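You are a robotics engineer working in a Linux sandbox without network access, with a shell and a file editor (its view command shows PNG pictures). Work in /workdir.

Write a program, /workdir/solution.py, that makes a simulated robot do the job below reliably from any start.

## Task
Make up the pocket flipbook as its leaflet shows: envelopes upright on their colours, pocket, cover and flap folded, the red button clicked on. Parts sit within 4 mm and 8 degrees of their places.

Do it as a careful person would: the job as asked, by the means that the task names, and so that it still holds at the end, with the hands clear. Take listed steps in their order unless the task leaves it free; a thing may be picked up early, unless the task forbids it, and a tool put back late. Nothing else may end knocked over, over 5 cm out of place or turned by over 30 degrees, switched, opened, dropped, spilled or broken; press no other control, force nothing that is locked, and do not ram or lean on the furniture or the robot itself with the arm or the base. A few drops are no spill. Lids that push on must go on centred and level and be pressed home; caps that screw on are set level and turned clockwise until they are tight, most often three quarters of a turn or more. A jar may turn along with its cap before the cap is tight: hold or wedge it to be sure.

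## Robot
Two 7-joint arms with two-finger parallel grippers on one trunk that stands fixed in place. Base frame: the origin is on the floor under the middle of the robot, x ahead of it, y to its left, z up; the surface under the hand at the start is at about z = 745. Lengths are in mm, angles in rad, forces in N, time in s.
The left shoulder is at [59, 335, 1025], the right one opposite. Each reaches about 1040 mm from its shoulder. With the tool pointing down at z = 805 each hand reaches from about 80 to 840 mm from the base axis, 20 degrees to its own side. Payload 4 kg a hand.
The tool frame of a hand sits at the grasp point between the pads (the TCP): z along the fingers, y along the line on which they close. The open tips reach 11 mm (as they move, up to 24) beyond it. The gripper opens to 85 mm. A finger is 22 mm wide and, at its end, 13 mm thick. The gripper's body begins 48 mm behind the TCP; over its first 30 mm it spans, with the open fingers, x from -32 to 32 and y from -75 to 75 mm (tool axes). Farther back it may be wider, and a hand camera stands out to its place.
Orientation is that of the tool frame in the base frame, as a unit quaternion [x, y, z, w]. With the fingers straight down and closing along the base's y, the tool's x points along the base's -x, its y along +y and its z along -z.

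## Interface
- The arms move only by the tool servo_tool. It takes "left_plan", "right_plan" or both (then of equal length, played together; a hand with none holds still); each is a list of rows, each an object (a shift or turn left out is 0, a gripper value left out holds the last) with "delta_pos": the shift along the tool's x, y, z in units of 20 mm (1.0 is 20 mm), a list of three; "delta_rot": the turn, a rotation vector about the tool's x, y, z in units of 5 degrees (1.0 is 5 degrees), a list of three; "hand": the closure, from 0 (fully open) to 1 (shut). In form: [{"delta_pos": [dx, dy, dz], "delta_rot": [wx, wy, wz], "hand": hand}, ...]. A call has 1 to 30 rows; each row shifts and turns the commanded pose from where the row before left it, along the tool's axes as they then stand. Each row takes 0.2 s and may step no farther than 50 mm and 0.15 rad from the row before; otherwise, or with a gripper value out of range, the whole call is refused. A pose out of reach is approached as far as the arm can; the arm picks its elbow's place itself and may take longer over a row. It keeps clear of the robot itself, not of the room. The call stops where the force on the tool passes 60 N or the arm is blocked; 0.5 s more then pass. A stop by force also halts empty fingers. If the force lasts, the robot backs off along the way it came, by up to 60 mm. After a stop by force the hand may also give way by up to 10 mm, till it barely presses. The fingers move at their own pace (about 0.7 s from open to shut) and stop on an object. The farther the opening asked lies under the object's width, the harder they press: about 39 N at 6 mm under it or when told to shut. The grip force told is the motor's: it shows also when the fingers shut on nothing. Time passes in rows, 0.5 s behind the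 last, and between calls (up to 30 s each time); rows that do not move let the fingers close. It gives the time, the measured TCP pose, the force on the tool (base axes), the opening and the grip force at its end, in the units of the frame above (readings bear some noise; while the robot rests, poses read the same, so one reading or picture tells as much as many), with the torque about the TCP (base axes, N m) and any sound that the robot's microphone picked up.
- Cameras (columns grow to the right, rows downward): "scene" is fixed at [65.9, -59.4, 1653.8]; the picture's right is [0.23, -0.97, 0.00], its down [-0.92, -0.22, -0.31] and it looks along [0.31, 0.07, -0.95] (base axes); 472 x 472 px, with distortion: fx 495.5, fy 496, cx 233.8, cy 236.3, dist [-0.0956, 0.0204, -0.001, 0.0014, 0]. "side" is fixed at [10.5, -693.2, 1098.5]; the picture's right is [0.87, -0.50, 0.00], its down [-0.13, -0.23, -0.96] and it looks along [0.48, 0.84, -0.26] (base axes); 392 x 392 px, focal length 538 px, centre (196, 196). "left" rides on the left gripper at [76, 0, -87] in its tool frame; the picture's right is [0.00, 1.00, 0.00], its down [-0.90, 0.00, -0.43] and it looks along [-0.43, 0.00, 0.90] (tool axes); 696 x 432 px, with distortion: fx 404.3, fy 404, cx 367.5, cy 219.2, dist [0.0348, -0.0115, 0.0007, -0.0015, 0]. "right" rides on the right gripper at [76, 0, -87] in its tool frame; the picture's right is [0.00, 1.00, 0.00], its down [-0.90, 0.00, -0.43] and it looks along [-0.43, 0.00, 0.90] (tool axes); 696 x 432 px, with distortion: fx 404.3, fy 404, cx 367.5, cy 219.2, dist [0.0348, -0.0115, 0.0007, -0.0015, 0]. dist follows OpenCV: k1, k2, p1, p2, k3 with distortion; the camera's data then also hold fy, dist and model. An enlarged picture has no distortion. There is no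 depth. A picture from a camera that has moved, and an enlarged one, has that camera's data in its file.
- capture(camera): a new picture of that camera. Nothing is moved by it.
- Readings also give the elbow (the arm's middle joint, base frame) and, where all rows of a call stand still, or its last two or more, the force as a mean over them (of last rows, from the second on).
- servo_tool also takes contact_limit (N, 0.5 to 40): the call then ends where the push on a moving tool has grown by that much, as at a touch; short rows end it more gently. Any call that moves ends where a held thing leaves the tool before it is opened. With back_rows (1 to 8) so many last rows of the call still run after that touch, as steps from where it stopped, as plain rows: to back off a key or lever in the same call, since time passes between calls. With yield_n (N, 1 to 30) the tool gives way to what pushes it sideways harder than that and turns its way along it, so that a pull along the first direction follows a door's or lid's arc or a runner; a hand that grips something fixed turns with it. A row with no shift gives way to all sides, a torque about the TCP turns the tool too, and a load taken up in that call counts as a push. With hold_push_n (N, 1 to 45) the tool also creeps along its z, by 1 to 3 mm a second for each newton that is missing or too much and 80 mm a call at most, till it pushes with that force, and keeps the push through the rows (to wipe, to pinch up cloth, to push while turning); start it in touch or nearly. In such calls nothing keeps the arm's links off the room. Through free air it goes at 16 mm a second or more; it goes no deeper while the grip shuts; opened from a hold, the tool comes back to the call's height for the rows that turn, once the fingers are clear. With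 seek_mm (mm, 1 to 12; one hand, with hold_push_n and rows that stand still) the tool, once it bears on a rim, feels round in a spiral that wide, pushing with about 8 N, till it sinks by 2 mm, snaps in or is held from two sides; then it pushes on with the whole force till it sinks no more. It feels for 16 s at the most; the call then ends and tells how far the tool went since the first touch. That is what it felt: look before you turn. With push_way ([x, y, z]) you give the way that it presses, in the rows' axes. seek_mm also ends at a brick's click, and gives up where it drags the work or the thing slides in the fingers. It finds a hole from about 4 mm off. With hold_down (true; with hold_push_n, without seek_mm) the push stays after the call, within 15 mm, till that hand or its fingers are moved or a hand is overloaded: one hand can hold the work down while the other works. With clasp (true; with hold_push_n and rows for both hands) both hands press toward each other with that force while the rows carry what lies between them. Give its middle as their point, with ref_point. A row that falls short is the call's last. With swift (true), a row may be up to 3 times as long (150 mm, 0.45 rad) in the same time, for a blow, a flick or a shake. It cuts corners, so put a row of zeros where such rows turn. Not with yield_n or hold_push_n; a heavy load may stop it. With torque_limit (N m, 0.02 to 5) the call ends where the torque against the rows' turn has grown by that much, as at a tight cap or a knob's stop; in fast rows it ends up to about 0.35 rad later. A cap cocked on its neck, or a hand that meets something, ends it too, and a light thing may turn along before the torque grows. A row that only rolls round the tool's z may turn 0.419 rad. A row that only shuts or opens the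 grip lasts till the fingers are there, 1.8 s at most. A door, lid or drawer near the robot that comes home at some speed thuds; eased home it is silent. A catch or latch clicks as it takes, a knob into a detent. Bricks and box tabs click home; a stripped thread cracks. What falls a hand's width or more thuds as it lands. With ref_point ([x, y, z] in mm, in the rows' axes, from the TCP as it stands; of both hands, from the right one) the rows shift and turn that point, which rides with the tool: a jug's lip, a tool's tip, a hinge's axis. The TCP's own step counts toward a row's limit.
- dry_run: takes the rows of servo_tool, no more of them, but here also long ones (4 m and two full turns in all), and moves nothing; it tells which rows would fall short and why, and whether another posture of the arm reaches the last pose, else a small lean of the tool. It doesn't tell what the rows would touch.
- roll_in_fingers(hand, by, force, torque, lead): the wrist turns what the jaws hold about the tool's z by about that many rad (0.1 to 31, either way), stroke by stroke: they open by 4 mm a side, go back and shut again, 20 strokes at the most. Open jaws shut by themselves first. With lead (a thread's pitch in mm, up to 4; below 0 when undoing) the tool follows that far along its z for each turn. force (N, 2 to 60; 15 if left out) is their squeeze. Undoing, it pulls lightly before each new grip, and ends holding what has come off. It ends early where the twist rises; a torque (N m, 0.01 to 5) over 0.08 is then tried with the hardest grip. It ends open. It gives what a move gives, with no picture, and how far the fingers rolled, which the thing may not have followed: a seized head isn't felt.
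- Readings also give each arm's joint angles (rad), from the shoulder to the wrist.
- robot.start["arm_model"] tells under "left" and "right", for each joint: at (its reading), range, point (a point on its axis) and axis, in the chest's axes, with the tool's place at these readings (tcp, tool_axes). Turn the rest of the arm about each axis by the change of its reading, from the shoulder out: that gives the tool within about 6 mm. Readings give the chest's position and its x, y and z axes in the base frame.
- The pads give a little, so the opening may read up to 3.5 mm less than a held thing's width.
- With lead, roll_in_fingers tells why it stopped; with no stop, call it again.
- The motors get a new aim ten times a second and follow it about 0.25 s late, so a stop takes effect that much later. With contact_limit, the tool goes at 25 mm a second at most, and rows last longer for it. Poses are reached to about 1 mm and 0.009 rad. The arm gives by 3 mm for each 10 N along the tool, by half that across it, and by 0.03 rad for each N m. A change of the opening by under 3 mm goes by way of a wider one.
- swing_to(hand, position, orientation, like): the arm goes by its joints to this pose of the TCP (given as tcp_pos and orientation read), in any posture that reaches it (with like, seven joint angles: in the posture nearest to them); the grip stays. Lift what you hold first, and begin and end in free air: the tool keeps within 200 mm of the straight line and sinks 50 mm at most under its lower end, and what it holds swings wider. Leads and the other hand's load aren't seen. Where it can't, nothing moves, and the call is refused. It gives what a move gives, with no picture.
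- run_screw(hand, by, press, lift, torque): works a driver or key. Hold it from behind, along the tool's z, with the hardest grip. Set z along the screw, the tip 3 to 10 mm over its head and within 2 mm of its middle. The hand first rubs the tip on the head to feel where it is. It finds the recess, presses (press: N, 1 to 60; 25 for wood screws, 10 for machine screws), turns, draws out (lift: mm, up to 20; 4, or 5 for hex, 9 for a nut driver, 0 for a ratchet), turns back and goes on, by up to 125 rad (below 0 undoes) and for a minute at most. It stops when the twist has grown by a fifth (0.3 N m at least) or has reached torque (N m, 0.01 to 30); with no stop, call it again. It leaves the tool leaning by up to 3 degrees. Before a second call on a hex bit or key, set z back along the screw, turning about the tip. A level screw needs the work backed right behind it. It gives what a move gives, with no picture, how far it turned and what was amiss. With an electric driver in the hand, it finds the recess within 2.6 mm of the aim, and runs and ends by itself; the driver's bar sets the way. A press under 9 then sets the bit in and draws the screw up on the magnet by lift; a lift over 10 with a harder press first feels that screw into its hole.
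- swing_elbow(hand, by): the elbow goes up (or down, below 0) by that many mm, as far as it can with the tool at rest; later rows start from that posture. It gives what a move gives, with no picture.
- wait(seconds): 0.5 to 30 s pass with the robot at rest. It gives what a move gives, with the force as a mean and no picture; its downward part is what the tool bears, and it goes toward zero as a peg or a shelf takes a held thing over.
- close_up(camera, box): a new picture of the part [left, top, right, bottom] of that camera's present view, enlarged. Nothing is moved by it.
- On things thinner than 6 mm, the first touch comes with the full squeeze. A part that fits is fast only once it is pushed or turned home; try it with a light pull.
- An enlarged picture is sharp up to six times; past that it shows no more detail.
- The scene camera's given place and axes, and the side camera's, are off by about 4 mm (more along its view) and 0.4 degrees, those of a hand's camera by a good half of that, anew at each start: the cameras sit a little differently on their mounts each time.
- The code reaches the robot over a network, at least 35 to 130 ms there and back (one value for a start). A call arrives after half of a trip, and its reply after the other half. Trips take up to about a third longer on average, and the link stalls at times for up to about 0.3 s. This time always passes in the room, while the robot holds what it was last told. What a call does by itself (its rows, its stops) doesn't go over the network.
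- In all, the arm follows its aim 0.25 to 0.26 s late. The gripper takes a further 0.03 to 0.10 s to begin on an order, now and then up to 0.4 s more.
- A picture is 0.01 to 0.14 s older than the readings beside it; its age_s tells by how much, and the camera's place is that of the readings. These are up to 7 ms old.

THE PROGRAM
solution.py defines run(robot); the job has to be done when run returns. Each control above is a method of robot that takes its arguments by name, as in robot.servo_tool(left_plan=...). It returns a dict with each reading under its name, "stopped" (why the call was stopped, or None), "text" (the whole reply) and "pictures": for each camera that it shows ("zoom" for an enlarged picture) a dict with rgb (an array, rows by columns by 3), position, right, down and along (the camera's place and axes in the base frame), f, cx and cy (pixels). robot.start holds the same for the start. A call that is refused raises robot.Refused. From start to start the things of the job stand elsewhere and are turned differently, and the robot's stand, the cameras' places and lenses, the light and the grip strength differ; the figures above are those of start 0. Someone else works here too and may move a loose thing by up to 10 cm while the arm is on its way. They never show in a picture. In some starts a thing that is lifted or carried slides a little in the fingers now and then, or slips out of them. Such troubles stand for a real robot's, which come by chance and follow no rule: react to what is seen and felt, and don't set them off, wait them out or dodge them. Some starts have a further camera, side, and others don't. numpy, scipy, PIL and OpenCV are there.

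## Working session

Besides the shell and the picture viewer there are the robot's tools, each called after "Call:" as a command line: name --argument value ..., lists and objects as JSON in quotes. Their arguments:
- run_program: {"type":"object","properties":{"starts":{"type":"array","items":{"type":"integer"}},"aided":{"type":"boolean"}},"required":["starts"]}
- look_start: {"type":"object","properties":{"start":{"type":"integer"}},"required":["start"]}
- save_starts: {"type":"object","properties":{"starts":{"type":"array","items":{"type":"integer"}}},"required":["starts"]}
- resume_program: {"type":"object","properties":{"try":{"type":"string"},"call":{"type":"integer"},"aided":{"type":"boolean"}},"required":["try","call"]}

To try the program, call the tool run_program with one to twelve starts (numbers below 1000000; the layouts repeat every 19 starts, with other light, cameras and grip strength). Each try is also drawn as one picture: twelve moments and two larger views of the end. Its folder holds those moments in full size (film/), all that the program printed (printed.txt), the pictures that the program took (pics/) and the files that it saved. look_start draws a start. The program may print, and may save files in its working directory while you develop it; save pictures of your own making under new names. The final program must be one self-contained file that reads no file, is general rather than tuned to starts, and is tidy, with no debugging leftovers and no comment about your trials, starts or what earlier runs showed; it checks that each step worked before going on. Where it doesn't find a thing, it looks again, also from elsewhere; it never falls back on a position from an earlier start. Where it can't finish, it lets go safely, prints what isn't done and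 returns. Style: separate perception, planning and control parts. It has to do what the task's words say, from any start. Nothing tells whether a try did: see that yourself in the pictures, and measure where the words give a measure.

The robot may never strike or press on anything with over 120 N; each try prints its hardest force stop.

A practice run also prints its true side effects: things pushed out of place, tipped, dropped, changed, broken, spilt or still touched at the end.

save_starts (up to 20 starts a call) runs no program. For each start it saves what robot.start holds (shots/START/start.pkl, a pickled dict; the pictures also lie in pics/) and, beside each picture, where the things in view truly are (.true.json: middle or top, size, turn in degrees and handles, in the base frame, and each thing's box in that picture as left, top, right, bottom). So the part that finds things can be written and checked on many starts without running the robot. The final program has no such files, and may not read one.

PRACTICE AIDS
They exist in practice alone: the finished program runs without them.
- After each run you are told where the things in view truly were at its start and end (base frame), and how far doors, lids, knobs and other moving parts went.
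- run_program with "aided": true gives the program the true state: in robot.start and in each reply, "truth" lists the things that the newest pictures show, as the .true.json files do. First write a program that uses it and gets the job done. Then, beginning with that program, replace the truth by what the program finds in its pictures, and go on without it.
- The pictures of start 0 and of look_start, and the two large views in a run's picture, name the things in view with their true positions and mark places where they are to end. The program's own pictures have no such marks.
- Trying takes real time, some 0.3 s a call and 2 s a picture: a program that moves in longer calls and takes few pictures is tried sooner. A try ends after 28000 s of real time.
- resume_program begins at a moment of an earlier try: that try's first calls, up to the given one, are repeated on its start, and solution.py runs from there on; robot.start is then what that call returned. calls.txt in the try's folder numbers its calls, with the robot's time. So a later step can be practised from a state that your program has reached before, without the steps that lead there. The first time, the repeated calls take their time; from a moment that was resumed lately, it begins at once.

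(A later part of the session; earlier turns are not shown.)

```bash
cd /workdir; cat src/d_hand.py src/d_plan.py
```

```text
def box_points(x, y, z, gap):
    grids = [np.linspace(a, b, int(abs(b - a) / gap) + 2) for a, b in (x, y, z)]
    points = np.stack(np.meshgrid(*grids, indexing="ij"), -1)
    shell = np.ones(points.shape[:3], bool)
    shell[1:-1, 1:-1, 1:-1] = False
    return points[shell]


def tube_points(radius, z, gap):
    angles = np.linspace(0, 2 * np.pi, int(2 * np.pi * radius / gap))
    return np.array([[radius * np.cos(a), radius * np.sin(a), k]
                     for a in angles for k in np.linspace(*z, int(abs(z[1] - z[0]) / gap) + 2)])


@lru_cache(None)
def hand_points(width):
    """Points on the skin of the gripper, its camera and the wrist, in the tool's axes."""
    tip, half = tip_reach(width), width / 2
    finger = np.vstack([
        box_points((-11, 11), (half, half + PAD), (tip - 38, tip), 4),
        box_points((-11, 11), (half + PAD, half + 13), (tip - 38, tip - 6.5), 4),
        box_points((-14.5, 14.5), (half, min(half + 33, 75)), (tip - 61, tip - 33), 7),
        box_points((-19, 19), (0, half / 2 + 17), (-70, tip - 58), 8),
        box_points((-14, 14), (58, 75), (-70, -33), 7),
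        box_points((-14, 14), (40, 70), (-95, -70), 8)])
    return np.vstack([
        finger, finger * [1, -1, 1], box_points((-19, 19), (-42, 42), (-100, -50), 10),
        tube_points(38, (-165, -98), 12), tube_points(42, (-260, -165), 14), tube_points(50, (-360, -260), 16),
        box_points((-55, -30), (-18, 18), (-122, -80), 10), box_points((65, 100), (-16, 16), (-118, -82), 9),
        box_points((35, 70), (-6, 6), (-125, -103), 10), box_points((35, 80), (-50, 50), (-163, -135), 12)])


def skin(pose, width):
    return pose[0] + hand_points(round(width)) @ pose[1].T


def fork(point, axes, width, fold):
    """The pose of open fingers whose outer one, seen from the book, has its inner tip at a point."""
    return point - axes @ [0, np.sign(axes[:, 1] @ fold.out) * width / 2, tip_reach(width)], axes


def behind(fold, axes, strip_angle, angle, reach, side):
    """The pose in which the shut fingers touch a panel's outside."""
    tips = np.array([[x, y, z] for x in (-9, 9) for y, z in ((-5, 24), (5, 24), (-12.5, 17.5), (12.5, 17.5))])
    depth = ((tips @ axes.T - lowest_tip(axes)) @ fold.along(angle + 90)).max()
    return pressing(fold.point(strip_angle, angle, reach, side, -0.5 - depth), axes)


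def pinching(strip_angle, angle):
    """The pose in which the fingers pinch the raised cover."""
    return tips_at(COVER.point(strip_angle, angle, 50, COVER_SIDE, 1.6), tool(0, 90 - angle, 180))


def over_button(point, azimuth, lean):
    """The pose that holds the button with its foot at a point; the wrist and its camera lean toward the azimuth."""
    return tips_at(np.asarray(point, float) + 4.8 * UP, tool(azimuth + 90, lean, azimuth))


def over_envelope(pitch, roll):
    """The pose that grips an envelope across its width, in its frame, with the tips just under it."""
    return tips_at([0, 0, -1.2 + 0.07 * abs(pitch)], tool(roll, pitch, 90), ENVELOPE[0])


def looking_at(point, azimuth, height=135.0):
    """An upright pose above a point, with the camera toward an azimuth."""
    return np.array([*point[:2], TABLE + height]), tool(azimuth + 90)


def parked(model):
    return looking_at([330, 430 * model.outward], 180, 275)


def flap_axes(azimuth):
    """The right hand's axes as it lays the flap down and holds it, leaning far out of the button's way."""
    return tool(azimuth + 112, 40, azimuth)


# The hands' axes and places at the book, in its frame.
BOOK_HOLD = pressing([-4, 35, 4], tool(0, 25, 180))
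POCKET_SIDE, COVER_SIDE, SWEEP_SIDE, FLAP_SIDE, FLAP_HOLD_SIDE = 33.0, 30.0, 36.0, -22.0, -37.0
POCKET_LIFT_AXES, POCKET_AXES, SWEEP_AXES = tool(75, 12, 0), tool(75, 32, 0), tool(-8, 32, 160)
POCKET_START = pressing([POCKET_SIDE, -119.5, 4], POCKET_LIFT_AXES)
POCKET_HOLD = pressing([29, -38, 5], POCKET_AXES)
FLAP_HOLD = pressing([72, 20, 1], POCKET_AXES)
COVER_HOLD = pressing([-6, SWEEP_SIDE, 10], SWEEP_AXES)
COVER_CREASE = fork(np.array([-141, COVER_SIDE, 0]), tool(0, 8, 180), 64, COVER)
COVER_FORK = fork(COVER.point(0, 6, 92, COVER_SIDE), tool(0, 25, 180), 50, COVER)
FLAP_CREASE = fork(np.array([95.5, FLAP_SIDE, 0]), tool(0, 8, 0), 24, FLAP)
FLAP_FORK = fork(np.array([96, FLAP_SIDE, 8]), tool(0, 25, 0), 36, FLAP)
BUTTON_LEAN, BUTTON_OPENING = 17.0, 29.0
FLAP_AZIMUTHS = (-90, -105, -120)


def flap_sweep(azimuth):
    return [pressing(point, flap_axes(azimuth)) for point in ([80, FLAP_HOLD_SIDE, 22], [21, FLAP_HOLD_SIDE, 13])]


def button_press(azimuth):
    """The left hand's pose with the button home, while the right one holds the flap leaning toward the azimuth."""
    return over_button([*PIN[:2], 12.5], azimuth + 195, BUTTON_LEAN)


def stations(azimuth):
    """The runs of poses that the folding takes, as (hand, opening, poses)."""
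    return [("left", 0, [BOOK_HOLD, COVER_HOLD]), ("left", 64, [COVER_CREASE]), ("left", 50, [COVER_FORK]),
            ("right", 0, [POCKET_START, POCKET_HOLD, FLAP_HOLD]), ("right", 30, [FLAP_CREASE, FLAP_FORK]),
            ("right", 0, flap_sweep(azimuth)), ("left", 18, [button_press(azimuth)])]


def thinned(points, gap):
    return points[np.unique(np.round(points / gap), axis=0, return_index=True)[1]]


@lru_cache(None)
def working_space(azimuth):
    """Points of the space that the hands take up during the folding, in the book's frame."""
    points = np.vstack([skin(pose, width) for _, width, poses in stations(azimuth) for pose in poses])
    low = points[:, 2] < 30
    return np.vstack([thinned(points[low], 3), thinned(points[~low & (points[:, 2] < LEAFLET_HEIGHT)], 14)])


def open_book_blocks(book):
    """The open book as blocks: (frame of the middle, half width, half depth, height)."""
    return [(book.moved(-46, 0), 89, 60, 10), (book.moved(65, 0), 23, 45, 14), (book.moved(27, -80), 11, 19, 13),
            (book.moved(0, -69), 39, 9, 6), (book.moved(*PIN[:2]), 5, 5, PIN[2])]


def closed_book_blocks(book):
    return [(book, 45, 62, PIN[2])]


def button_blocks(button):
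    return [(button, BUTTON_RADIUS, BUTTON_RADIUS, BUTTON_HEIGHT)]


def block_gap(points, blocks):
    gaps = [np.linalg.norm(np.maximum(beyond, 0), axis=1) + np.minimum(beyond.max(1), 0)
            for frame, *size in blocks for beyond in [np.abs(frame.local(points)) - size]]
    return min((gap.min() for gap in gaps), default=np.inf)


def footprint(blocks):
    return np.vstack([frame.at(edges(corners(2 * width, 2 * depth))[0][::3]) for frame, width, depth, _ in blocks])


def shortfall(gap, wanted):
    return max(0.0, wanted - gap)


class Room:
    """What stands round the book: the rests, the leaflet, and a kit of tall parts left of the left rest."""

    def __init__(self):
        self.leaflet, self.rests, self.kit, self.table = None, [], [], None

    def furnish(self, book, envelopes, button):
        leaflet = self.leaflet
        self.rests = [(Frame(*e.origin[:2], e.yaw), 26, 40, REST_TOP) for e in envelopes if e.height == REST_TOP]
        known = [footprint(open_book_blocks(book) + button_blocks(button) + self.rests)]
        left = [frame.origin for frame, *_ in self.rests if book.local(frame.origin)[0] < -40]
        if left:
            self.kit = [(Frame(*np.mean(left, 0)[:2], (leaflet or book).yaw).moved(-260, 50), 200, 220, 120)]
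        if leaflet:
            known.append(leaflet.at([[-LEAFLET_WIDTH / 2, 0, 0], [LEAFLET_WIDTH / 2, 0, 0]]))
        self.table = ConvexHull(np.vstack(known)[:, :2]).equations

    def gap(self, points, more=()):
        gap = block_gap(points, [*self.rests, *more])
        if self.leaflet:
            u, v, z = self.leaflet.local(points).T
            cos, sin, _ = heading(LEAFLET_LEAN)
            beyond = [np.abs(u) - LEAFLET_WIDTH / 2, z * sin - v * cos, z - LEAFLET_HEIGHT, v - 200]
            gap = min(gap, np.max(beyond, 0).min())
        return gap

    def overhang(self, points):
        """How far points lie outside the part of the table that is known from the things on it."""
        return max(0.0, (np.atleast_2d(points)[:, :2] @ self.table[:, :2].T + self.table[:, 2]).max())


class Planner:
    """Chooses places, grips and routes."""

    def __init__(self, models, room):
        self.models, self.room = models, room

    def book_cost(self, book, azimuth):
        strain = sum(self.models[hand].strain([book.pose(pose) for pose in poses])
                     for hand, _, poses in stations(azimuth))
        return (strain + 2 * shortfall(self.room.gap(book.at(working_space(azimuth))), 7)
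                + 2 * shortfall(self.room.gap(footprint(open_book_blocks(book)) + 6 * UP), 3)
                + 0.5 * self.room.overhang(book.at([[-145, 30, 0], [100, -22, 0], [-43, -60, 0], [43, -60, 0]])))

    def book_place(self, book):
        """Where near its place the book leaves both hands room and reach, and the flap hand's lean for it."""
        def cost(move):
            u, v, yaw, azimuth = move
            if np.hypot(u, v) > 38 or abs(yaw) > 22 or azimuth not in FLAP_AZIMUTHS:
                return np.inf
            return (self.book_cost(book.moved(u, v, yaw), azimuth) + 0.02 * np.hypot(u, v) + 0.06 * abs(yaw)
                    - 0.02 * azimuth)

        cost = lru_cache(None)(cost)
        best = (0, 0, 0, FLAP_AZIMUTHS[1])
        for size in (12, 6, 3):
            steps = [np.array([size * u, size * v, 0, 0]) for u in (-1, 0, 1) for v in (-1, 0, 1)]
            steps += [sign * np.array(step) for sign in (1, -1) for step in ([0, 0, size // 3 * 2, 0], [0, 0, 0, 15])]
            while (better := min((tuple(best + step) for step in steps), key=cost)) != best \
                    and cost(better) < cost(best):
                best = better
        stay = min(((0, 0, 0, azimuth) for azimuth in FLAP_AZIMUTHS), key=cost)
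        if cost(stay) < cost(best) + 2:
            best = stay
        return book.moved(*best[:3]), int(best[3])

    def envelope_grip(self, envelope, target):
        """The hand, and its pose in the envelope's frame, that reach both the envelope and its place."""
        def cost(choice):
            hand, pitch, roll = choice
            model, grip = self.models[hand], over_envelope(pitch, roll)
            pick = envelope.pose(grip)
            return (model.strain([raised(pick, 75), pick, target.pose(grip)]) + (roll != 0) * 3
                    + abs(pitch) * (0.3 if envelope.height == REST_TOP else 2)
                    - 0.005 * model.outward * target_side + shortfall(self.room.gap(skin(pick, 74)[::5] + 15 * UP), 3))

        target_side = envelope.origin[1] - target.origin[1]
        hand, pitch, roll = min(product(self.models, (0, 7, -7, -14), (0, 180)), key=cost)
        return hand, over_envelope(pitch, roll)

    def look(self, point, hands, other=None):
        """A hand and a pose from which it sees a point well."""
        def cost(choice):
            hand, azimuth, lean = choice
            pose = view_pose(azimuth, lean)
            crowd = shortfall(other.query(skin(pose, 60)[::5])[0].min(), 25) if other else 0
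            return (self.models[hand].strain([pose]) + 0.02 * abs(wrap(azimuth - 180)) + 0.2 * lean + 2 * crowd
                    + 2 * shortfall(self.room.gap(skin(pose, 60)[::5]), 20) - 0.004 * self.models[hand].outward * point[1])

        def view_pose(azimuth, lean):
            return backed(tips_at([*point[:2], TABLE], tool(azimuth + 90, lean, azimuth)), 125)

        hand, azimuth, lean = min(product(hands, range(45, 316, 45), (0, 20)), key=cost)
        return hand, view_pose(azimuth, lean)

    def button_grip(self, hands, places, lean, blocks, other=None, then=None):
        """(cost, hand, azimuth) of the best grip on the button at each of `places` in turn."""
        def cost(hand, azimuth):
            poses = [over_button(place.origin, azimuth, lean) for place in places]
            points = np.vstack([skin(pose, BUTTON_OPENING) for pose in poses])
            total = self.models[hand].strain(poses + [then] if then else poses)
            total += 2 * shortfall(self.room.gap(points, blocks + self.room.kit), 5)
            if other:
                total += 2 * shortfall(other.query(points[::3], distance_upper_bound=30)[0].min(), 20)
            return total + 0.3 * Rotation.from_matrix(poses[0][1].T @ (then[1] if then else tool(270))).magnitude()

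        return min((cost(hand, azimuth), hand, azimuth) for hand in hands for azimuth in range(0, 360, 15))

    def button_place(self, button, book, goal, azimuth):
        """Where the button is out of the folding's way and in the left hand's reach at the end; None if it is so now."""
        right = self.models["right"]
        sweep = [goal.pose(pose) for pose in flap_sweep(azimuth)]
        posture = right.posture(*sweep[-1], right.best_swivel(sweep)[0])
        holder = cKDTree(skin(sweep[-1], 0) if posture is None else right.body(posture, 0))
        hands, press = goal.at(working_space(azimuth)), goal.pose(button_press(azimuth))

        def crowding(place, margin):
            point = place.at([[0, 0, 5]])
            return 2 * (shortfall(block_gap(hands, button_blocks(place)), 8)
                        + shortfall(self.room.gap(point, open_book_blocks(book) + open_book_blocks(goal)), margin))

        def reach(place):
            return self.button_grip(["left"], [place], BUTTON_LEAN, closed_book_blocks(goal), holder, press)[0]

        best, best_cost = None, crowding(button, 13) + reach(button) - 3
        spots = [goal.moved(u, v) for u in range(-190, -9, 15) for v in (85, 100, 115, -85, -100, -115)]
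        for place in sorted(spots, key=lambda spot: np.linalg.norm(spot.origin - goal.at([-80, 90, 0]))):
            cost = crowding(place, 22) + 2 * self.room.overhang(place.origin)
            if best_cost > 1 and cost < best_cost and (cost := cost + reach(place)) < best_cost:
                best, best_cost = Frame(*place.origin[:2], 0), cost
        return best

    def routes(self, hand, joints, width, poses, other):
        """Ways through the air to the first of the poses, as lists of (pose, posture), the safest first."""
        model = self.models[hand]
        swivel, ease = model.best_swivel(poses)
        if ease < -0.2:
            raise Failed(f"a pose is out of the {hand} arm's reach")
        here, goal = model.forward(joints)[:2], poses[0]

        def clearance(way):
            postures = [joints] + [posture for _, posture in way]
            path = [np.linspace(a, b, int(np.abs(b - a).max() / 0.15) + 3)[1:-1] for a, b in zip(postures, postures[1:])]
            points = np.vstack([model.body(posture, width)[::4] for posture in np.vstack(path)])
            return min(self.room.gap(points, self.room.kit), points[:, 2].min() - TABLE - PIN[2],
                       other.query(points, distance_upper_bound=30)[0].min())

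        found = []
        for via in ([], [raised(goal, 80)], [raised(here, 80)], [raised(here, 100), raised(goal, 100)],
                    [raised(here, 80), parked(model), raised(goal, 100)]):
            postures = [model.posture(*pose, swivel) for pose in via + [goal]]
            if all(model.ease(posture) > -0.2 for posture in postures):
                way = [(pose, model.refined(posture, pose)) for pose, posture in zip(via + [goal], postures)]
                gap = clearance(way)
                if gap >= 15:
                    yield way
                else:
                    found.append((gap, way))
        yield from (way for gap, way in sorted(found, key=lambda item: -item[0]) if gap > 0)
```

```bash
cd /workdir; cat src/e_ctl.py; cat collect.py
```

```text
# ======================================================================== control

def closure(width):
    return float(np.clip(1 - width / FULL_OPEN, 0, 1))


class Arm:
    """One arm: keeps the pose that was commanded and turns waypoints into rows."""

    def __init__(self, robot, name, readings):
        self.robot, self.name, self.readings = robot, name, readings
        self.model = Kinematics(robot.start["arm_model"][name], np.array(readings["chest position"]))
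        self.clicked = False
        self.sync()

    @property
    def pos(self):
        return np.array(self.readings[self.name + "_tcp_pos"], float)

    @property
    def rot(self):
        return Rotation.from_quat(self.readings[self.name + "_orientation"]).as_matrix()

    @property
    def force(self):
        return np.array(self.readings[self.name + "_ft_force"], float)

    @property
    def width(self):
        return float(self.readings[self.name + "_gripper_width"])

    @property
    def squeeze(self):
        return float(self.readings[self.name + "_finger_force"])

    @property
    def joints(self):
        return np.array(self.readings[self.name + "_joint angles"], float)

    @property
    def tip(self):
        """Where the shut fingers are lowest."""
        return self.pos + lowest_tip(self.aim_rot)

    def sync(self):
        self.aim, self.aim_rot = self.pos, self.rot

    def rows(self, way, step, turn_step):
        pos, rot, rows = self.aim, self.aim_rot, []
        for goal, goal_rot in way:
            spin = Rotation.from_matrix(rot.T @ goal_rot).as_rotvec()
            count = max(1, int(np.ceil(max(np.linalg.norm(goal - pos) / step, np.linalg.norm(spin) / turn_step))))
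            for _ in range(count):
                rows.append({"delta_pos": (rot.T @ (goal - pos) / count / 20).tolist(),
                             "delta_rot": (np.degrees(spin / count) / 5).tolist()})
                rot = rot @ Rotation.from_rotvec(spin / count).as_matrix()
            pos = goal
        return rows

    def play(self, rows, **limits):
        """Run rows; True if they were stopped before their end."""
        for first in range(0, len(rows), 30):
            reply = self.robot.servo_tool(**{self.name + "_plan": rows[first:first + 30]}, **limits)
            self.readings.update(reply)
            self.clicked |= any(sound in reply["text"].partition("heard:")[2] for sound in ("snap", "click"))
            if reply["stopped"] or self.name + " hand out of reach" in reply["text"]:
                self.sync()
                return True
        return False

    def follow(self, way, step=40.0, turn_step=0.12, width=None, rest=0, **limits):
        rows = self.rows(way, step, turn_step) + [{} for _ in range(rest)]
        if width is not None:
            rows[0]["hand"] = closure(width)
        self.aim, self.aim_rot = way[-1]
        return self.play(rows, **limits)

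    def go(self, pose, **options):
        return self.follow([pose], **options)

    def shift(self, by, **options):
        return self.go((self.aim + by, self.aim_rot), **options)

    def settle(self, pose, within=0.6, **options):
        """Go to a pose in free air, and take out the error with which it was reached."""
        self.go(pose, **options)
        for _ in range(3):
            error = pose[0] - self.pos
            if np.linalg.norm(error) < within:
                break
            self.shift(0.7 * error)

    def touch(self, by, limit, step=2.0):
        """Move in a line until something is felt; True if it was."""
        start, rot, line = self.aim, self.aim_rot, unit(by)
        felt = self.shift(by, step=step, contact_limit=limit)
        if felt:
            self.aim, self.aim_rot = start + line * ((self.pos - start) @ line), rot
        return felt

    def press(self, force, way=-UP, along=(), turned=0.0, step=3.0, lead=3, stay=False):
        """Push with a force while moving through the shifts `along`; with `stay` the push lasts after the call."""
        start, rot = self.aim, self.aim_rot
        end, end_rot = start + (along[-1] if len(along) else 0), turn(UP, turned) @ rot
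        rows = [{} for _ in range(lead)] + self.rows([(start + by, end_rot) for by in along], step, 0.035)
        self.play(rows, hold_push_n=force, push_way=(rot.T @ way).tolist(), **({"hold_down": True} if stay else {}))
        give = 0.15 + 0.15 * (rot[:, 2] @ way) ** 2
        self.aim, self.aim_rot = end + way * ((self.pos - end) @ way - give * (self.force @ way)), end_rot

    def grip(self, width):
        self.play([{"hand": closure(width)}, {}])

    def swing(self, pose, joints):
        self.readings.update(self.robot.swing_to(
            hand=self.name, position=pose[0].tolist(), orientation=Rotation.from_matrix(pose[1]).as_quat().tolist(),
            like=joints.tolist()))
        self.aim, self.aim_rot = pose

import pickle
from PIL import Image
def save(o,cam,name):
    pic=o['pictures'][cam]; Image.fromarray(pic['rgb']).save(name+'.png')
    d={k:v for k,v in pic.items() if k!='rgb'}; d['truth']=o.get('truth'); d['rd']={k:v for k,v in o.items() if k.startswith(('left_','right_'))}
    pickle.dump(d,open(name+'.pkl','wb'))
def run(robot):
    rd=dict(robot.start); L,R=Arm(robot,'left',rd),Arm(robot,'right',rd); T={}
    BASE=Frame(0,0,-90)
    def look(cam,name):
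        o=robot.capture(camera=cam); save(o,cam,name)
        for t in o.get('truth',[]): T[t['name'],tuple(t['centre'])]=t
    def swing(a,poses,w=None):
        sw,e=a.model.best_swivel(poses)
        if e<0.25: print('ease',a.name,e)
        if w is not None: a.grip(w)
        a.swing(poses[0],a.model.refined(a.model.posture(*poses[0],sw),poses[0]))
    def home(a): swing(a,[(np.array([330,430*a.model.outward,1020]),BASE.rot@tool())])
    for a in(L,R): swing(a,[(np.array([320,190*a.model.outward,1060]),BASE.rot@tool())])
    look('left','out_left'); look('right','out_right')
    home(L); home(R); look('scene','scene')
    b=[t for t in T.values() if t['name']=='scored flipbook'][0]; B=Frame(*b['centre'][:2],b['yaw'])
    env=[t for t in T.values() if 'hook' in t['name']]; env.sort(key=lambda t:-t['centre'][1]); E={}
    for pair,names in((env[:2],('cream','red')),(env[2:],('green','blue'))):
        for t,n in zip(sorted(pair,key=lambda t:t['centre'][0]),names): E[n]=Frame(*t['centre'][:2],t['yaw'])
    bt=[t for t in T.values() if 'button' in t['name']][0]['centre']
    for a,names in((L,('red','cream')),(R,('blue','green'))):
        o=a.model.outward
        for k,roll in enumerate((-95*o,5*o)):
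            Q=tool(roll); swing(a,[B.pose((np.array([-30,0,135])+Q[:,0]*(0),Q))]); look(a.name,f'book_{a.name}{k}')
        if (bt[1]>0)==(o>0):
            swing(a,[(np.array([max(bt[0],300),bt[1],TABLE+100]),BASE.rot@tool())]); look(a.name,'button')
        for n in names:
            F=E[n]; Q=tool(); s=slot(n,6.9); pick=F.pose(tips_at([0,0,11.8],Q,62)); put=B.pose(tips_at(s,Q,62))
            if a.model.best_swivel([pick])[1]<0.15: print('skip',n); continue
            swing(a,[raised(pick,75),pick,put],74); look(a.name,n+'_above')
            a.settle(pick,step=25); look(a.name,n+'_between')
            a.grip(58); print(n,a.width,a.squeeze)
            a.shift(22*UP,step=10); look(a.name,n+'_lifted')
            a.settle(raised(put,30)); look(a.name,n+'_over')
            a.settle(raised(put,7),step=10); a.touch(-12*UP,2); a.grip(69); a.shift(60*UP,step=20); look(a.name,n+'_placed')
            a.go(B.pose(tips_at(s+12*UP,Q)),width=0,step=12); a.touch(-15*UP,3); a.press(8); a.shift(70*UP,step=20)
        if a is R: swing(a,[B.pose((np.array([-30,0,135]),tool()))],85); look(a.name,'book_done')
        home(a)
    look('scene','scene_done')
```

```bash
cd /workdir; cat src/b_view.py src/b_w_fit.py
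```

```text
# ======================================================================== perception

class View:
    """A picture with its camera's place and lens; `correction` shifts that place, in the axes of its `mount`."""

    def __init__(self, picture, mount=np.eye(3), correction=(0, 0, 0)):
        self.rgb = np.asarray(picture["rgb"], np.float32)
        self.axes = np.column_stack([picture["right"], picture["down"], picture["along"]])
        self.mount = mount
        self.position = np.array(picture["position"], float) + mount @ correction
        self.focal = np.array([picture["f"], picture.get("fy", picture["f"])])
        self.centre = np.array([picture["cx"], picture["cy"]])
        self.dist = picture.get("dist", (0, 0, 0, 0, 0))
        self.size = np.array(self.rgb.shape[1::-1])
        self.free = np.ones(self.rgb.shape[:2], np.float32)

    def project(self, points):
        """Pixels (counted from the picture's corner) of points in the base frame."""
        seen = (points - self.position) @ self.axes
        x, y = (np.clip(seen[..., k] / np.maximum(seen[..., 2], 1.0), -1.3, 1.3) for k in (0, 1))
        k1, k2, p1, p2, k3 = self.dist
        r2 = x * x + y * y
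        gain = 1 + r2 * (k1 + r2 * (k2 + r2 * k3))
        return self.centre + self.focal * np.stack([x * gain + 2 * p1 * x * y + p2 * (r2 + 2 * x * x),
                                                    y * gain + p1 * (r2 + 2 * y * y) + 2 * p2 * x * y], -1)

    def scale(self, points):
        """Pixels per mm at these points."""
        return self.focal[0] / np.maximum((points - self.position) @ self.axes[:, 2], 1.0)

    def hide(self, points, radius):
        """Mark what lies behind small balls at these points as not seen."""
        points = points[(points - self.position) @ self.axes[:, 2] > 30]
        for pixel, scale in zip(self.project(points), self.scale(points)):
            cv2.circle(self.free, (int(pixel[0]), int(pixel[1])), int(radius * scale) + 1, 0, -1)

    def sample(self, points, spacing=0.0):
        """The tones (see `tones`) at a grid of points that far apart, and where they can be seen."""
        grid = (self.project(points) - 0.5).astype(np.float32)
        blur = 0.4 * spacing * self.scale(points.mean((0, 1)))
        image = cv2.GaussianBlur(self.rgb, (0, 0), blur) if blur > 0.5 else self.rgb
        colours, free = (cv2.remap(i, grid, None, cv2.INTER_LINEAR) for i in (image, self.free))
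        return tones(colours), free > 0.99


def tones(rgb):
    """Red against green, blue against green, and brightness, all on log scales: shade changes only the last."""
    red, green, blue = np.moveaxis(np.log(rgb + 10), -1, 0)
    return red - green, blue - green, green


def ramp(value, low, high):
    return np.clip((value - low) / (high - low), 0, 1)


def box(u, v, width, depth):
    return lambda x, y: (np.abs(x - u) <= width / 2) & (np.abs(y - v) <= depth / 2)


def rim(u, v, width, depth, broad):
    """A band of this breadth round a box."""
    inner, outer = box(u, v, width, depth), box(u, v, width + 2 * broad, depth + 2 * broad)
    return lambda x, y: outer(x, y) & ~inner(x, y)


def ring(inner, outer):
    return lambda x, y: (np.hypot(x, y) >= inner) & (np.hypot(x, y) <= outer)


class Overhead:
    """A square of a level plane, redrawn from a view as seen from straight above."""

    def __init__(self, view, middle, height, span, cell):
        self.view, self.height, self.cell = view, height, cell
        ticks = np.arange(-span, span + cell / 2, cell)
        x, y = np.meshgrid(middle[0] + ticks, middle[1] + ticks, indexing="ij")
        self.points = np.stack([x, y, np.full_like(x, TABLE + height)], -1)
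        (self.red, self.blue, self.light), self.seen = view.sample(self.points, cell)

    def tint(self, name):
        """How surely each cell shows this colour, from 0 to 1."""
        red, blue = self.red, self.blue
        if name == "red":
            share = ramp(red, 0.45, 0.7)
        elif name == "blue":
            share = ramp(-red, 0.05, 0.2) * ramp(blue, -0.1, 0.0)
        elif name == "green":
            share = ramp(-red, 0.12, 0.3) * ramp(-blue, 0.02, 0.1)
        elif name == "dark":
            share = ramp(-self.light, -4.3, -3.9) * ramp(blue - red, -0.3, -0.15)
        else:
            wood = self.seen & (np.abs(red - 0.19) < 0.1) & (np.abs(blue + 0.36) < 0.12)
            level = np.median((blue - red)[wood]) if wood.any() else -0.52
            share = ramp(blue - red - level, 0.1, 0.22) * ramp(red, -0.2, -0.1) * ramp(self.light, 4.2, 4.6)
        return (share * self.seen).astype(np.float32)

    def match(self, pattern, size, yaws, allowed=True):
        """The frame in which a pattern of (colour, weight, shape) fits best, and its score: 1 for a perfect fit."""
        ticks = np.arange(-np.ceil(size / self.cell), np.ceil(size / self.cell) + 1) * self.cell
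        x, y = np.meshgrid(ticks, ticks, indexing="ij")
        tints = {name: self.tint(name) for name, _, _ in pattern}
        best, best_score = None, -np.inf
        for yaw in yaws:
            cos, sin, _ = heading(yaw)
            kernels = {name: np.zeros_like(x, np.float32) for name in tints}
            for name, weight, shape in pattern:
                inside = shape(x * cos + y * sin, y * cos - x * sin)
                kernels[name] += weight * inside / inside.sum()
            scores = sum(cv2.filter2D(tints[name], -1, kernels[name], borderType=cv2.BORDER_CONSTANT)
                         for name in tints)
            scores = np.where(allowed, cv2.GaussianBlur(scores, (0, 0), 0.7), -1)
            peak = np.unravel_index(scores.argmax(), scores.shape)
            if scores[peak] > best_score:
                best, best_score = Frame(*self.points[peak][:2], yaw), scores[peak]
        return best, float(best_score)

    def before(self, leaflet):
        """The cells that are not hidden by the leaflet, whose pictures look like the things."""
        if leaflet is None:
            return True
        eye, cells = leaflet.local(self.view.position), leaflet.local(self.points)
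        face = heading(LEAFLET_LEAN) @ [V, -UP, U]
        share = (-eye @ face) / np.maximum((cells - eye) @ face, 1e-6)
        hit = eye + share[..., None] * (cells - eye)
        return ~((share < 1) & (np.abs(hit[..., 0]) < LEAFLET_WIDTH / 2 + 10) & (hit[..., 2] < LEAFLET_HEIGHT + 20))


def book_pattern(bare):
    pattern = []
    for colour in ("red", "blue", "green"):
        u, v, _ = slot(colour, 5)
        pattern += [(colour, 1 / 3, rim(u, v, 51, 34, 6)), (colour, -1 / 3, rim(u, v, 71, 53, 6))]
        if bare:
            pattern.append((colour, -1 / 3, box(u, v, 40, 24)))
    return pattern


def envelope_pattern(colour):
    return [(colour, 1, box(0, 0, 59, 41)), (colour, -1, rim(0, 0, 66, 48, 7))]


BUTTON_PATTERN = [("red", 1, ring(0, 7.5)), ("red", -2, ring(15, 22))]
LEAFLET_PATTERN = [("pale", 1, box(0, 8, 410, 12)), ("pale", -1, box(0, -6, 410, 8)),
                   ("pale", -0.15, box(-230, 5, 20, 10)), ("pale", -0.15, box(230, 5, 20, 10))]


PALE_TONE = (-1, 1, 0.2)
EDGE_TONES = {"red": (1, 0, 0), "blue": (-1, 1, 0), "green": (-1, 0, 0), "cream": PALE_TONE}


def edges(corners):
    """Points along the sides of a polygon that runs anticlockwise, and the level directions out of it."""
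    points, outward = [], []
    for start, end in zip(corners, np.roll(corners, -1, 0)):
        share = np.linspace(0.08, 0.92, int(np.linalg.norm(end - start) / 3))[:, None]
        points.append(start + share * (end - start))
        outward.append(np.tile(unit(np.cross(end - start, UP)), (len(share), 1)))
    return np.vstack(points), np.vstack(outward)


def corners(width, depth):
    return np.array([[-1, -1, 0], [1, -1, 0], [1, 1, 0], [-1, 1, 0]]) * [width / 2, depth / 2, 0]


def silhouette(frame, outline, profile, eye):
    """The outline of a low solid as an eye sees it. Its profile lists (inset, height) from the foot up."""
    points, outward = frame.at(outline[0]), outline[1] @ frame.rot.T
    slant = np.sum((points - eye) * outward, 1) / (eye[2] - frame.origin[2])
    inset, height = np.array(profile, float).T
    edge = (slant[:, None] * height - inset).argmax(1)
    return points - inset[edge, None] * outward + height[edge, None] * UP, outward


def trace(view, points, outward, tone, reach):
    """Where, within `reach` of each point, the tone falls most steeply going outward; and if that is to be trusted."""
    steps = np.arange(-reach - 1, reach + 1.01, 0.2)
    along = np.cross(UP, outward)
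    lines = points[:, None] + steps[:, None] * outward[:, None]
    samples = [view.sample(lines + shift * along[:, None]) for shift in (-1, 0, 1)]
    level = np.mean([np.tensordot(tone, values, 1) for values, _ in samples], 0).astype(np.float32)
    fall = -np.gradient(cv2.GaussianBlur(level, (9, 1), 1.6), 0.2, axis=1)
    peak = 5 + fall[:, 5:-5].argmax(1)
    before, top, after = (fall[np.arange(len(peak)), peak + k] for k in (-1, 0, 1))
    found = steps[peak] + 0.1 * np.clip((after - before) / np.maximum(2 * top - before - after, 1e-6), -1, 1)
    seen = np.all([free for _, free in samples], (0, 2))
    return points + found[:, None] * outward, seen, seen & (top > 0.03)


def fit_outline(views, shape, tone, guess, spread):
    """Fit shape(values, view) -> (points, outward) to the edges in the views.

    `spread` tells how far each value may lie from its guess. Gives the values and the share of the outline that fits.
    """
    guess = values = np.array(guess, float)
    for reach in (5.0, 2.5, 1.2):
        targets, seen = [], 0
        for view in views:
            points, outward = shape(values, view)
            found, visible, good = trace(view, points, outward, tone, reach)
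            along = np.cross(UP, outward[good])
            pixels = view.project(found[good])
            across = unit(view.project(found[good] + along) - pixels)[:, ::-1] * [1, -1]
            targets.append((view, good, pixels, across / view.scale(found[good])[:, None]))
            seen += max(visible.sum(), 0.4 * len(points))

        def misfit(trial):
            return np.concatenate([np.sum((view.project(shape(trial, view)[0][good]) - pixels) * across, 1)
                                   for view, good, pixels, across in targets])

        values = least_squares(lambda trial: np.r_[misfit(trial), 0.3 * (trial - guess) / spread], values,
                               loss="soft_l1" if reach > 4 else "cauchy", f_scale=0.3, max_nfev=25).x
    return values, np.sum(np.abs(misfit(values)) < 0.6) / seen


BACK_OUTLINE = edges(corners(2 * COVER.hinge, 2 * POCKET.hinge))
COVER_OUTLINE = edges(corners(COVER.length, 2 * POCKET.hinge))
ENVELOPE_OUTLINE = edges(corners(*ENVELOPE))
ROUND = np.array([heading(a) for a in range(0, 360, 8)])


def open_book_shape(values, view):
    """The white back and cover of the open book at (x, y, yaw, cover's angle) and, if given, a camera's offset."""
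    book, angle = Frame(*values[:3]), values[3]
    reach, side, _ = ([COVER.length / 2, 0, 0] + COVER_OUTLINE[0] * [-1, 1, 1]).T
    cover = COVER.point(0, angle, reach[:, None], side[:, None], 0.5)
    points = book.at(np.vstack([BACK_OUTLINE[0] + UP, cover]))
    if len(values) > 4:
        points = points - view.mount @ values[4:]
    return points, np.vstack([BACK_OUTLINE[1], COVER_OUTLINE[1]]) @ book.rot.T


def envelope_shape(values, view):
    return silhouette(Frame(*values), ENVELOPE_OUTLINE, [(0, 0), (0, ENVELOPE_THICK)], view.position)


def button_shape(values, view):
    frame = Frame(values[0], values[1], 0, values[2])
    return silhouette(frame, (BUTTON_RADIUS * ROUND, ROUND), BUTTON_PROFILE, view.position)


def find_snowflake(view, colour, middle, reach):
    """The middle of the snowflake on an envelope's top near a point, or None."""
    over = Overhead(view, middle, middle[2] - TABLE, reach + 16, 0.4)
    level = (over.red if colour in ("blue", "green") else -over.red).astype(np.float32)
    level = cv2.GaussianBlur(level, (0, 0), 0.8)
    strokes = cv2.morphologyEx(level, cv2.MORPH_TOPHAT, cv2.getStructuringElement(cv2.MORPH_ELLIPSE, (13, 13)))
    strokes = ramp(strokes, 0.02, 0.07 if colour == "cream" else 0.14) * over.seen
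    x, y = np.meshgrid(*[np.arange(-32, 33) * over.cell] * 2)
    flake, around = ring(3, 8.3)(x, y), ring(9.3, 12)(x, y)
    scores = cv2.filter2D(strokes.astype(np.float32), -1, flake / flake.sum() - around / around.sum())
    scores[np.linalg.norm(over.points - middle, axis=-1) > reach] = -1
    peak = np.unravel_index(scores.argmax(), scores.shape)
    return over.points[peak] if scores[peak] > 0.1 else None


def find_pin(view, near, reach):
    """The tip of the brass pin near a point, or None. The view has to slant, so that the tip stands out."""
    over = Overhead(view, near, PIN_SEEN, reach + 18, 0.15)
    brass = (cv2.GaussianBlur(over.blue, (0, 0), 1.0) < -0.58) & (over.red < 0.7) & over.seen
    brass = cv2.morphologyEx(brass.astype(np.uint8), cv2.MORPH_CLOSE, np.ones((7, 7)))
    count, labels, stats, _ = cv2.connectedComponentsWithStats(cv2.morphologyEx(brass, cv2.MORPH_OPEN, np.ones((3, 3))))
    away = unit((near - view.position) * [1, 1, 0])
    tips = []
    for label in range(1, count):
        if 25 < stats[label, cv2.CC_STAT_AREA] * over.cell ** 2 < 300:
            points = over.points[labels == label]
            ahead = points @ away
            tip = points[ahead > ahead.max() - 1.2].mean(0)
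            tips.append(tip + away * (ahead.max() - tip @ away))
    tips = [tip for tip in tips if np.linalg.norm((tip - near)[:2]) < reach]
    return min(tips, key=lambda tip: np.linalg.norm(tip - near), default=None)


def spot_book(view, near, span, bare=False):
    """The open book, roughly, by its coloured frames; or None."""
    yaws = range(-165, -14, 5)
    book, score = Overhead(view, near, 4, span, 3).match(book_pattern(bare), 150, yaws)
    return book if score > 0.3 else None


def spot_leaflet(view, book):
    """The middle of the leaflet's foot behind the book, or None."""
    over = Overhead(view, book.at([0, 170, 0]), 0, 420, 3)
    u, v, _ = np.moveaxis(book.local(over.points), -1, 0)
    leaflet, score = over.match(LEAFLET_PATTERN, 245, book.yaw + np.arange(-46, 47, 2),
                                (np.abs(u) < 260) & (v > 55) & (v < 320))
    return leaflet if score > 0.4 else None


def spot(name, view, near, span, leaflet):
    """An envelope or the button, roughly; or None."""
    if name == "button":
        over = Overhead(view, near, BUTTON_HEIGHT / 2, span, 2)
        frame, score = over.match(BUTTON_PATTERN, 22, [0], over.before(leaflet))
    else:
        over = Overhead(view, near, REST_TOP, span, 2.5)
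        frame, score = over.match(envelope_pattern(name), 55, range(-180, 0, 6), over.before(leaflet))
    return frame if score > (0.5 if name == "button" else 0.6) else None


def measure_book(view, guess, cover_angles=(5,)):
    """The open book and its cover's angle from its white outline, or None."""
    fits = [fit_outline([view], open_book_shape, PALE_TONE, [*guess.origin[:2], guess.yaw, angle], [10, 10, 5, 4])
            for angle in cover_angles]
    values, share = max(fits, key=lambda fit: fit[1])
    return (Frame(*values[:3]), values[3]) if share > 0.6 else None


def measure_camera(views, guess):
    """The offset of a hand's camera, from views of the book with the hand turned differently; or None."""
    values, share = fit_outline(views, open_book_shape, PALE_TONE, [*guess.origin[:2], guess.yaw, 6, 0, 0, 0],
                                [20, 20, 10, 3, 4, 4, 4])
    return (Frame(*values[:3]), values[4:]) if share > 0.8 and np.abs(values[4:]).max() < 10 else None


def along_sight(view, frame, height):
    """A frame moved along the line of sight to the height at which the thing is known to lie."""
    sight = frame.origin - view.position
    return Frame(*(frame.origin + sight * (height - frame.height) / sight[2])[:2], frame.yaw, height)


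def measure_envelope(view, colour, guess, book):
    """An envelope's underside, with v toward its snowflake; or None."""
    values, share = fit_outline([view], envelope_shape, EDGE_TONES[colour],
                                [*guess.origin[:2], guess.yaw, REST_TOP - ENVELOPE_THICK], [20, 20, 10, 10])
    if share < 0.55 or not -12 < values[3] < REST_TOP + 8:
        return None
    frame = Frame(*values)
    u, v, _ = book.local(frame.origin)
    on_book = -135 < u < 85 and abs(v) < 60
    frame = along_sight(view, frame, 3.0 if on_book else REST_TOP if frame.height > 5 else 0.0)
    for candidate in (frame, frame.moved(0, 0, 180)):
        if find_snowflake(view, colour, candidate.at(SNOWFLAKE), 3) is not None:
            return candidate
    return None


def measure_button(view, guess, held=False):
    """The middle of the button's foot, or None. A held button's height is taken as known."""
    values, share = fit_outline([view], button_shape, EDGE_TONES["red"], [*guess.origin[:2], guess.height],
                                [20, 20, 0.01 if held else 6])
    if share < (0.5 if held else 0.65) or abs(values[2] - guess.height) > 30:
        return None
    return along_sight(view, Frame(*values[:2], 0, values[2]), guess.height)


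class Eyes:
    """Takes pictures, with the hand cameras' offsets taken out and the hands masked."""

    def __init__(self, robot, arms):
        self.robot, self.arms = robot, {arm.name: arm for arm in arms}
        self.corrections = {arm.name: np.zeros(3) for arm in arms}

    def view(self, camera, around=None, radius=30):
        """A new view; enlarged round a point, if one is given."""
        view = self.wrap(camera, self.robot.capture(camera=camera)["pictures"][camera])
        if around is not None:
            pixel, half = view.project(around), radius * view.scale(around) * np.array([1.4, 1])
            part = np.clip([pixel - half, pixel + half], 0, view.size).astype(int)
            if np.all(part[1] - part[0] > 20):
                view = self.wrap(camera, self.robot.close_up(camera=camera, box=part.ravel().tolist())["pictures"]["zoom"])
        return view

    def wrap(self, camera, picture):
        if camera not in self.arms:
            return View(picture)
        view = View(picture, self.arms[camera].rot, self.corrections[camera])
        for arm in self.arms.values():
            view.hide(skin((arm.pos, arm.rot), arm.width), 2.5)
        return view
```

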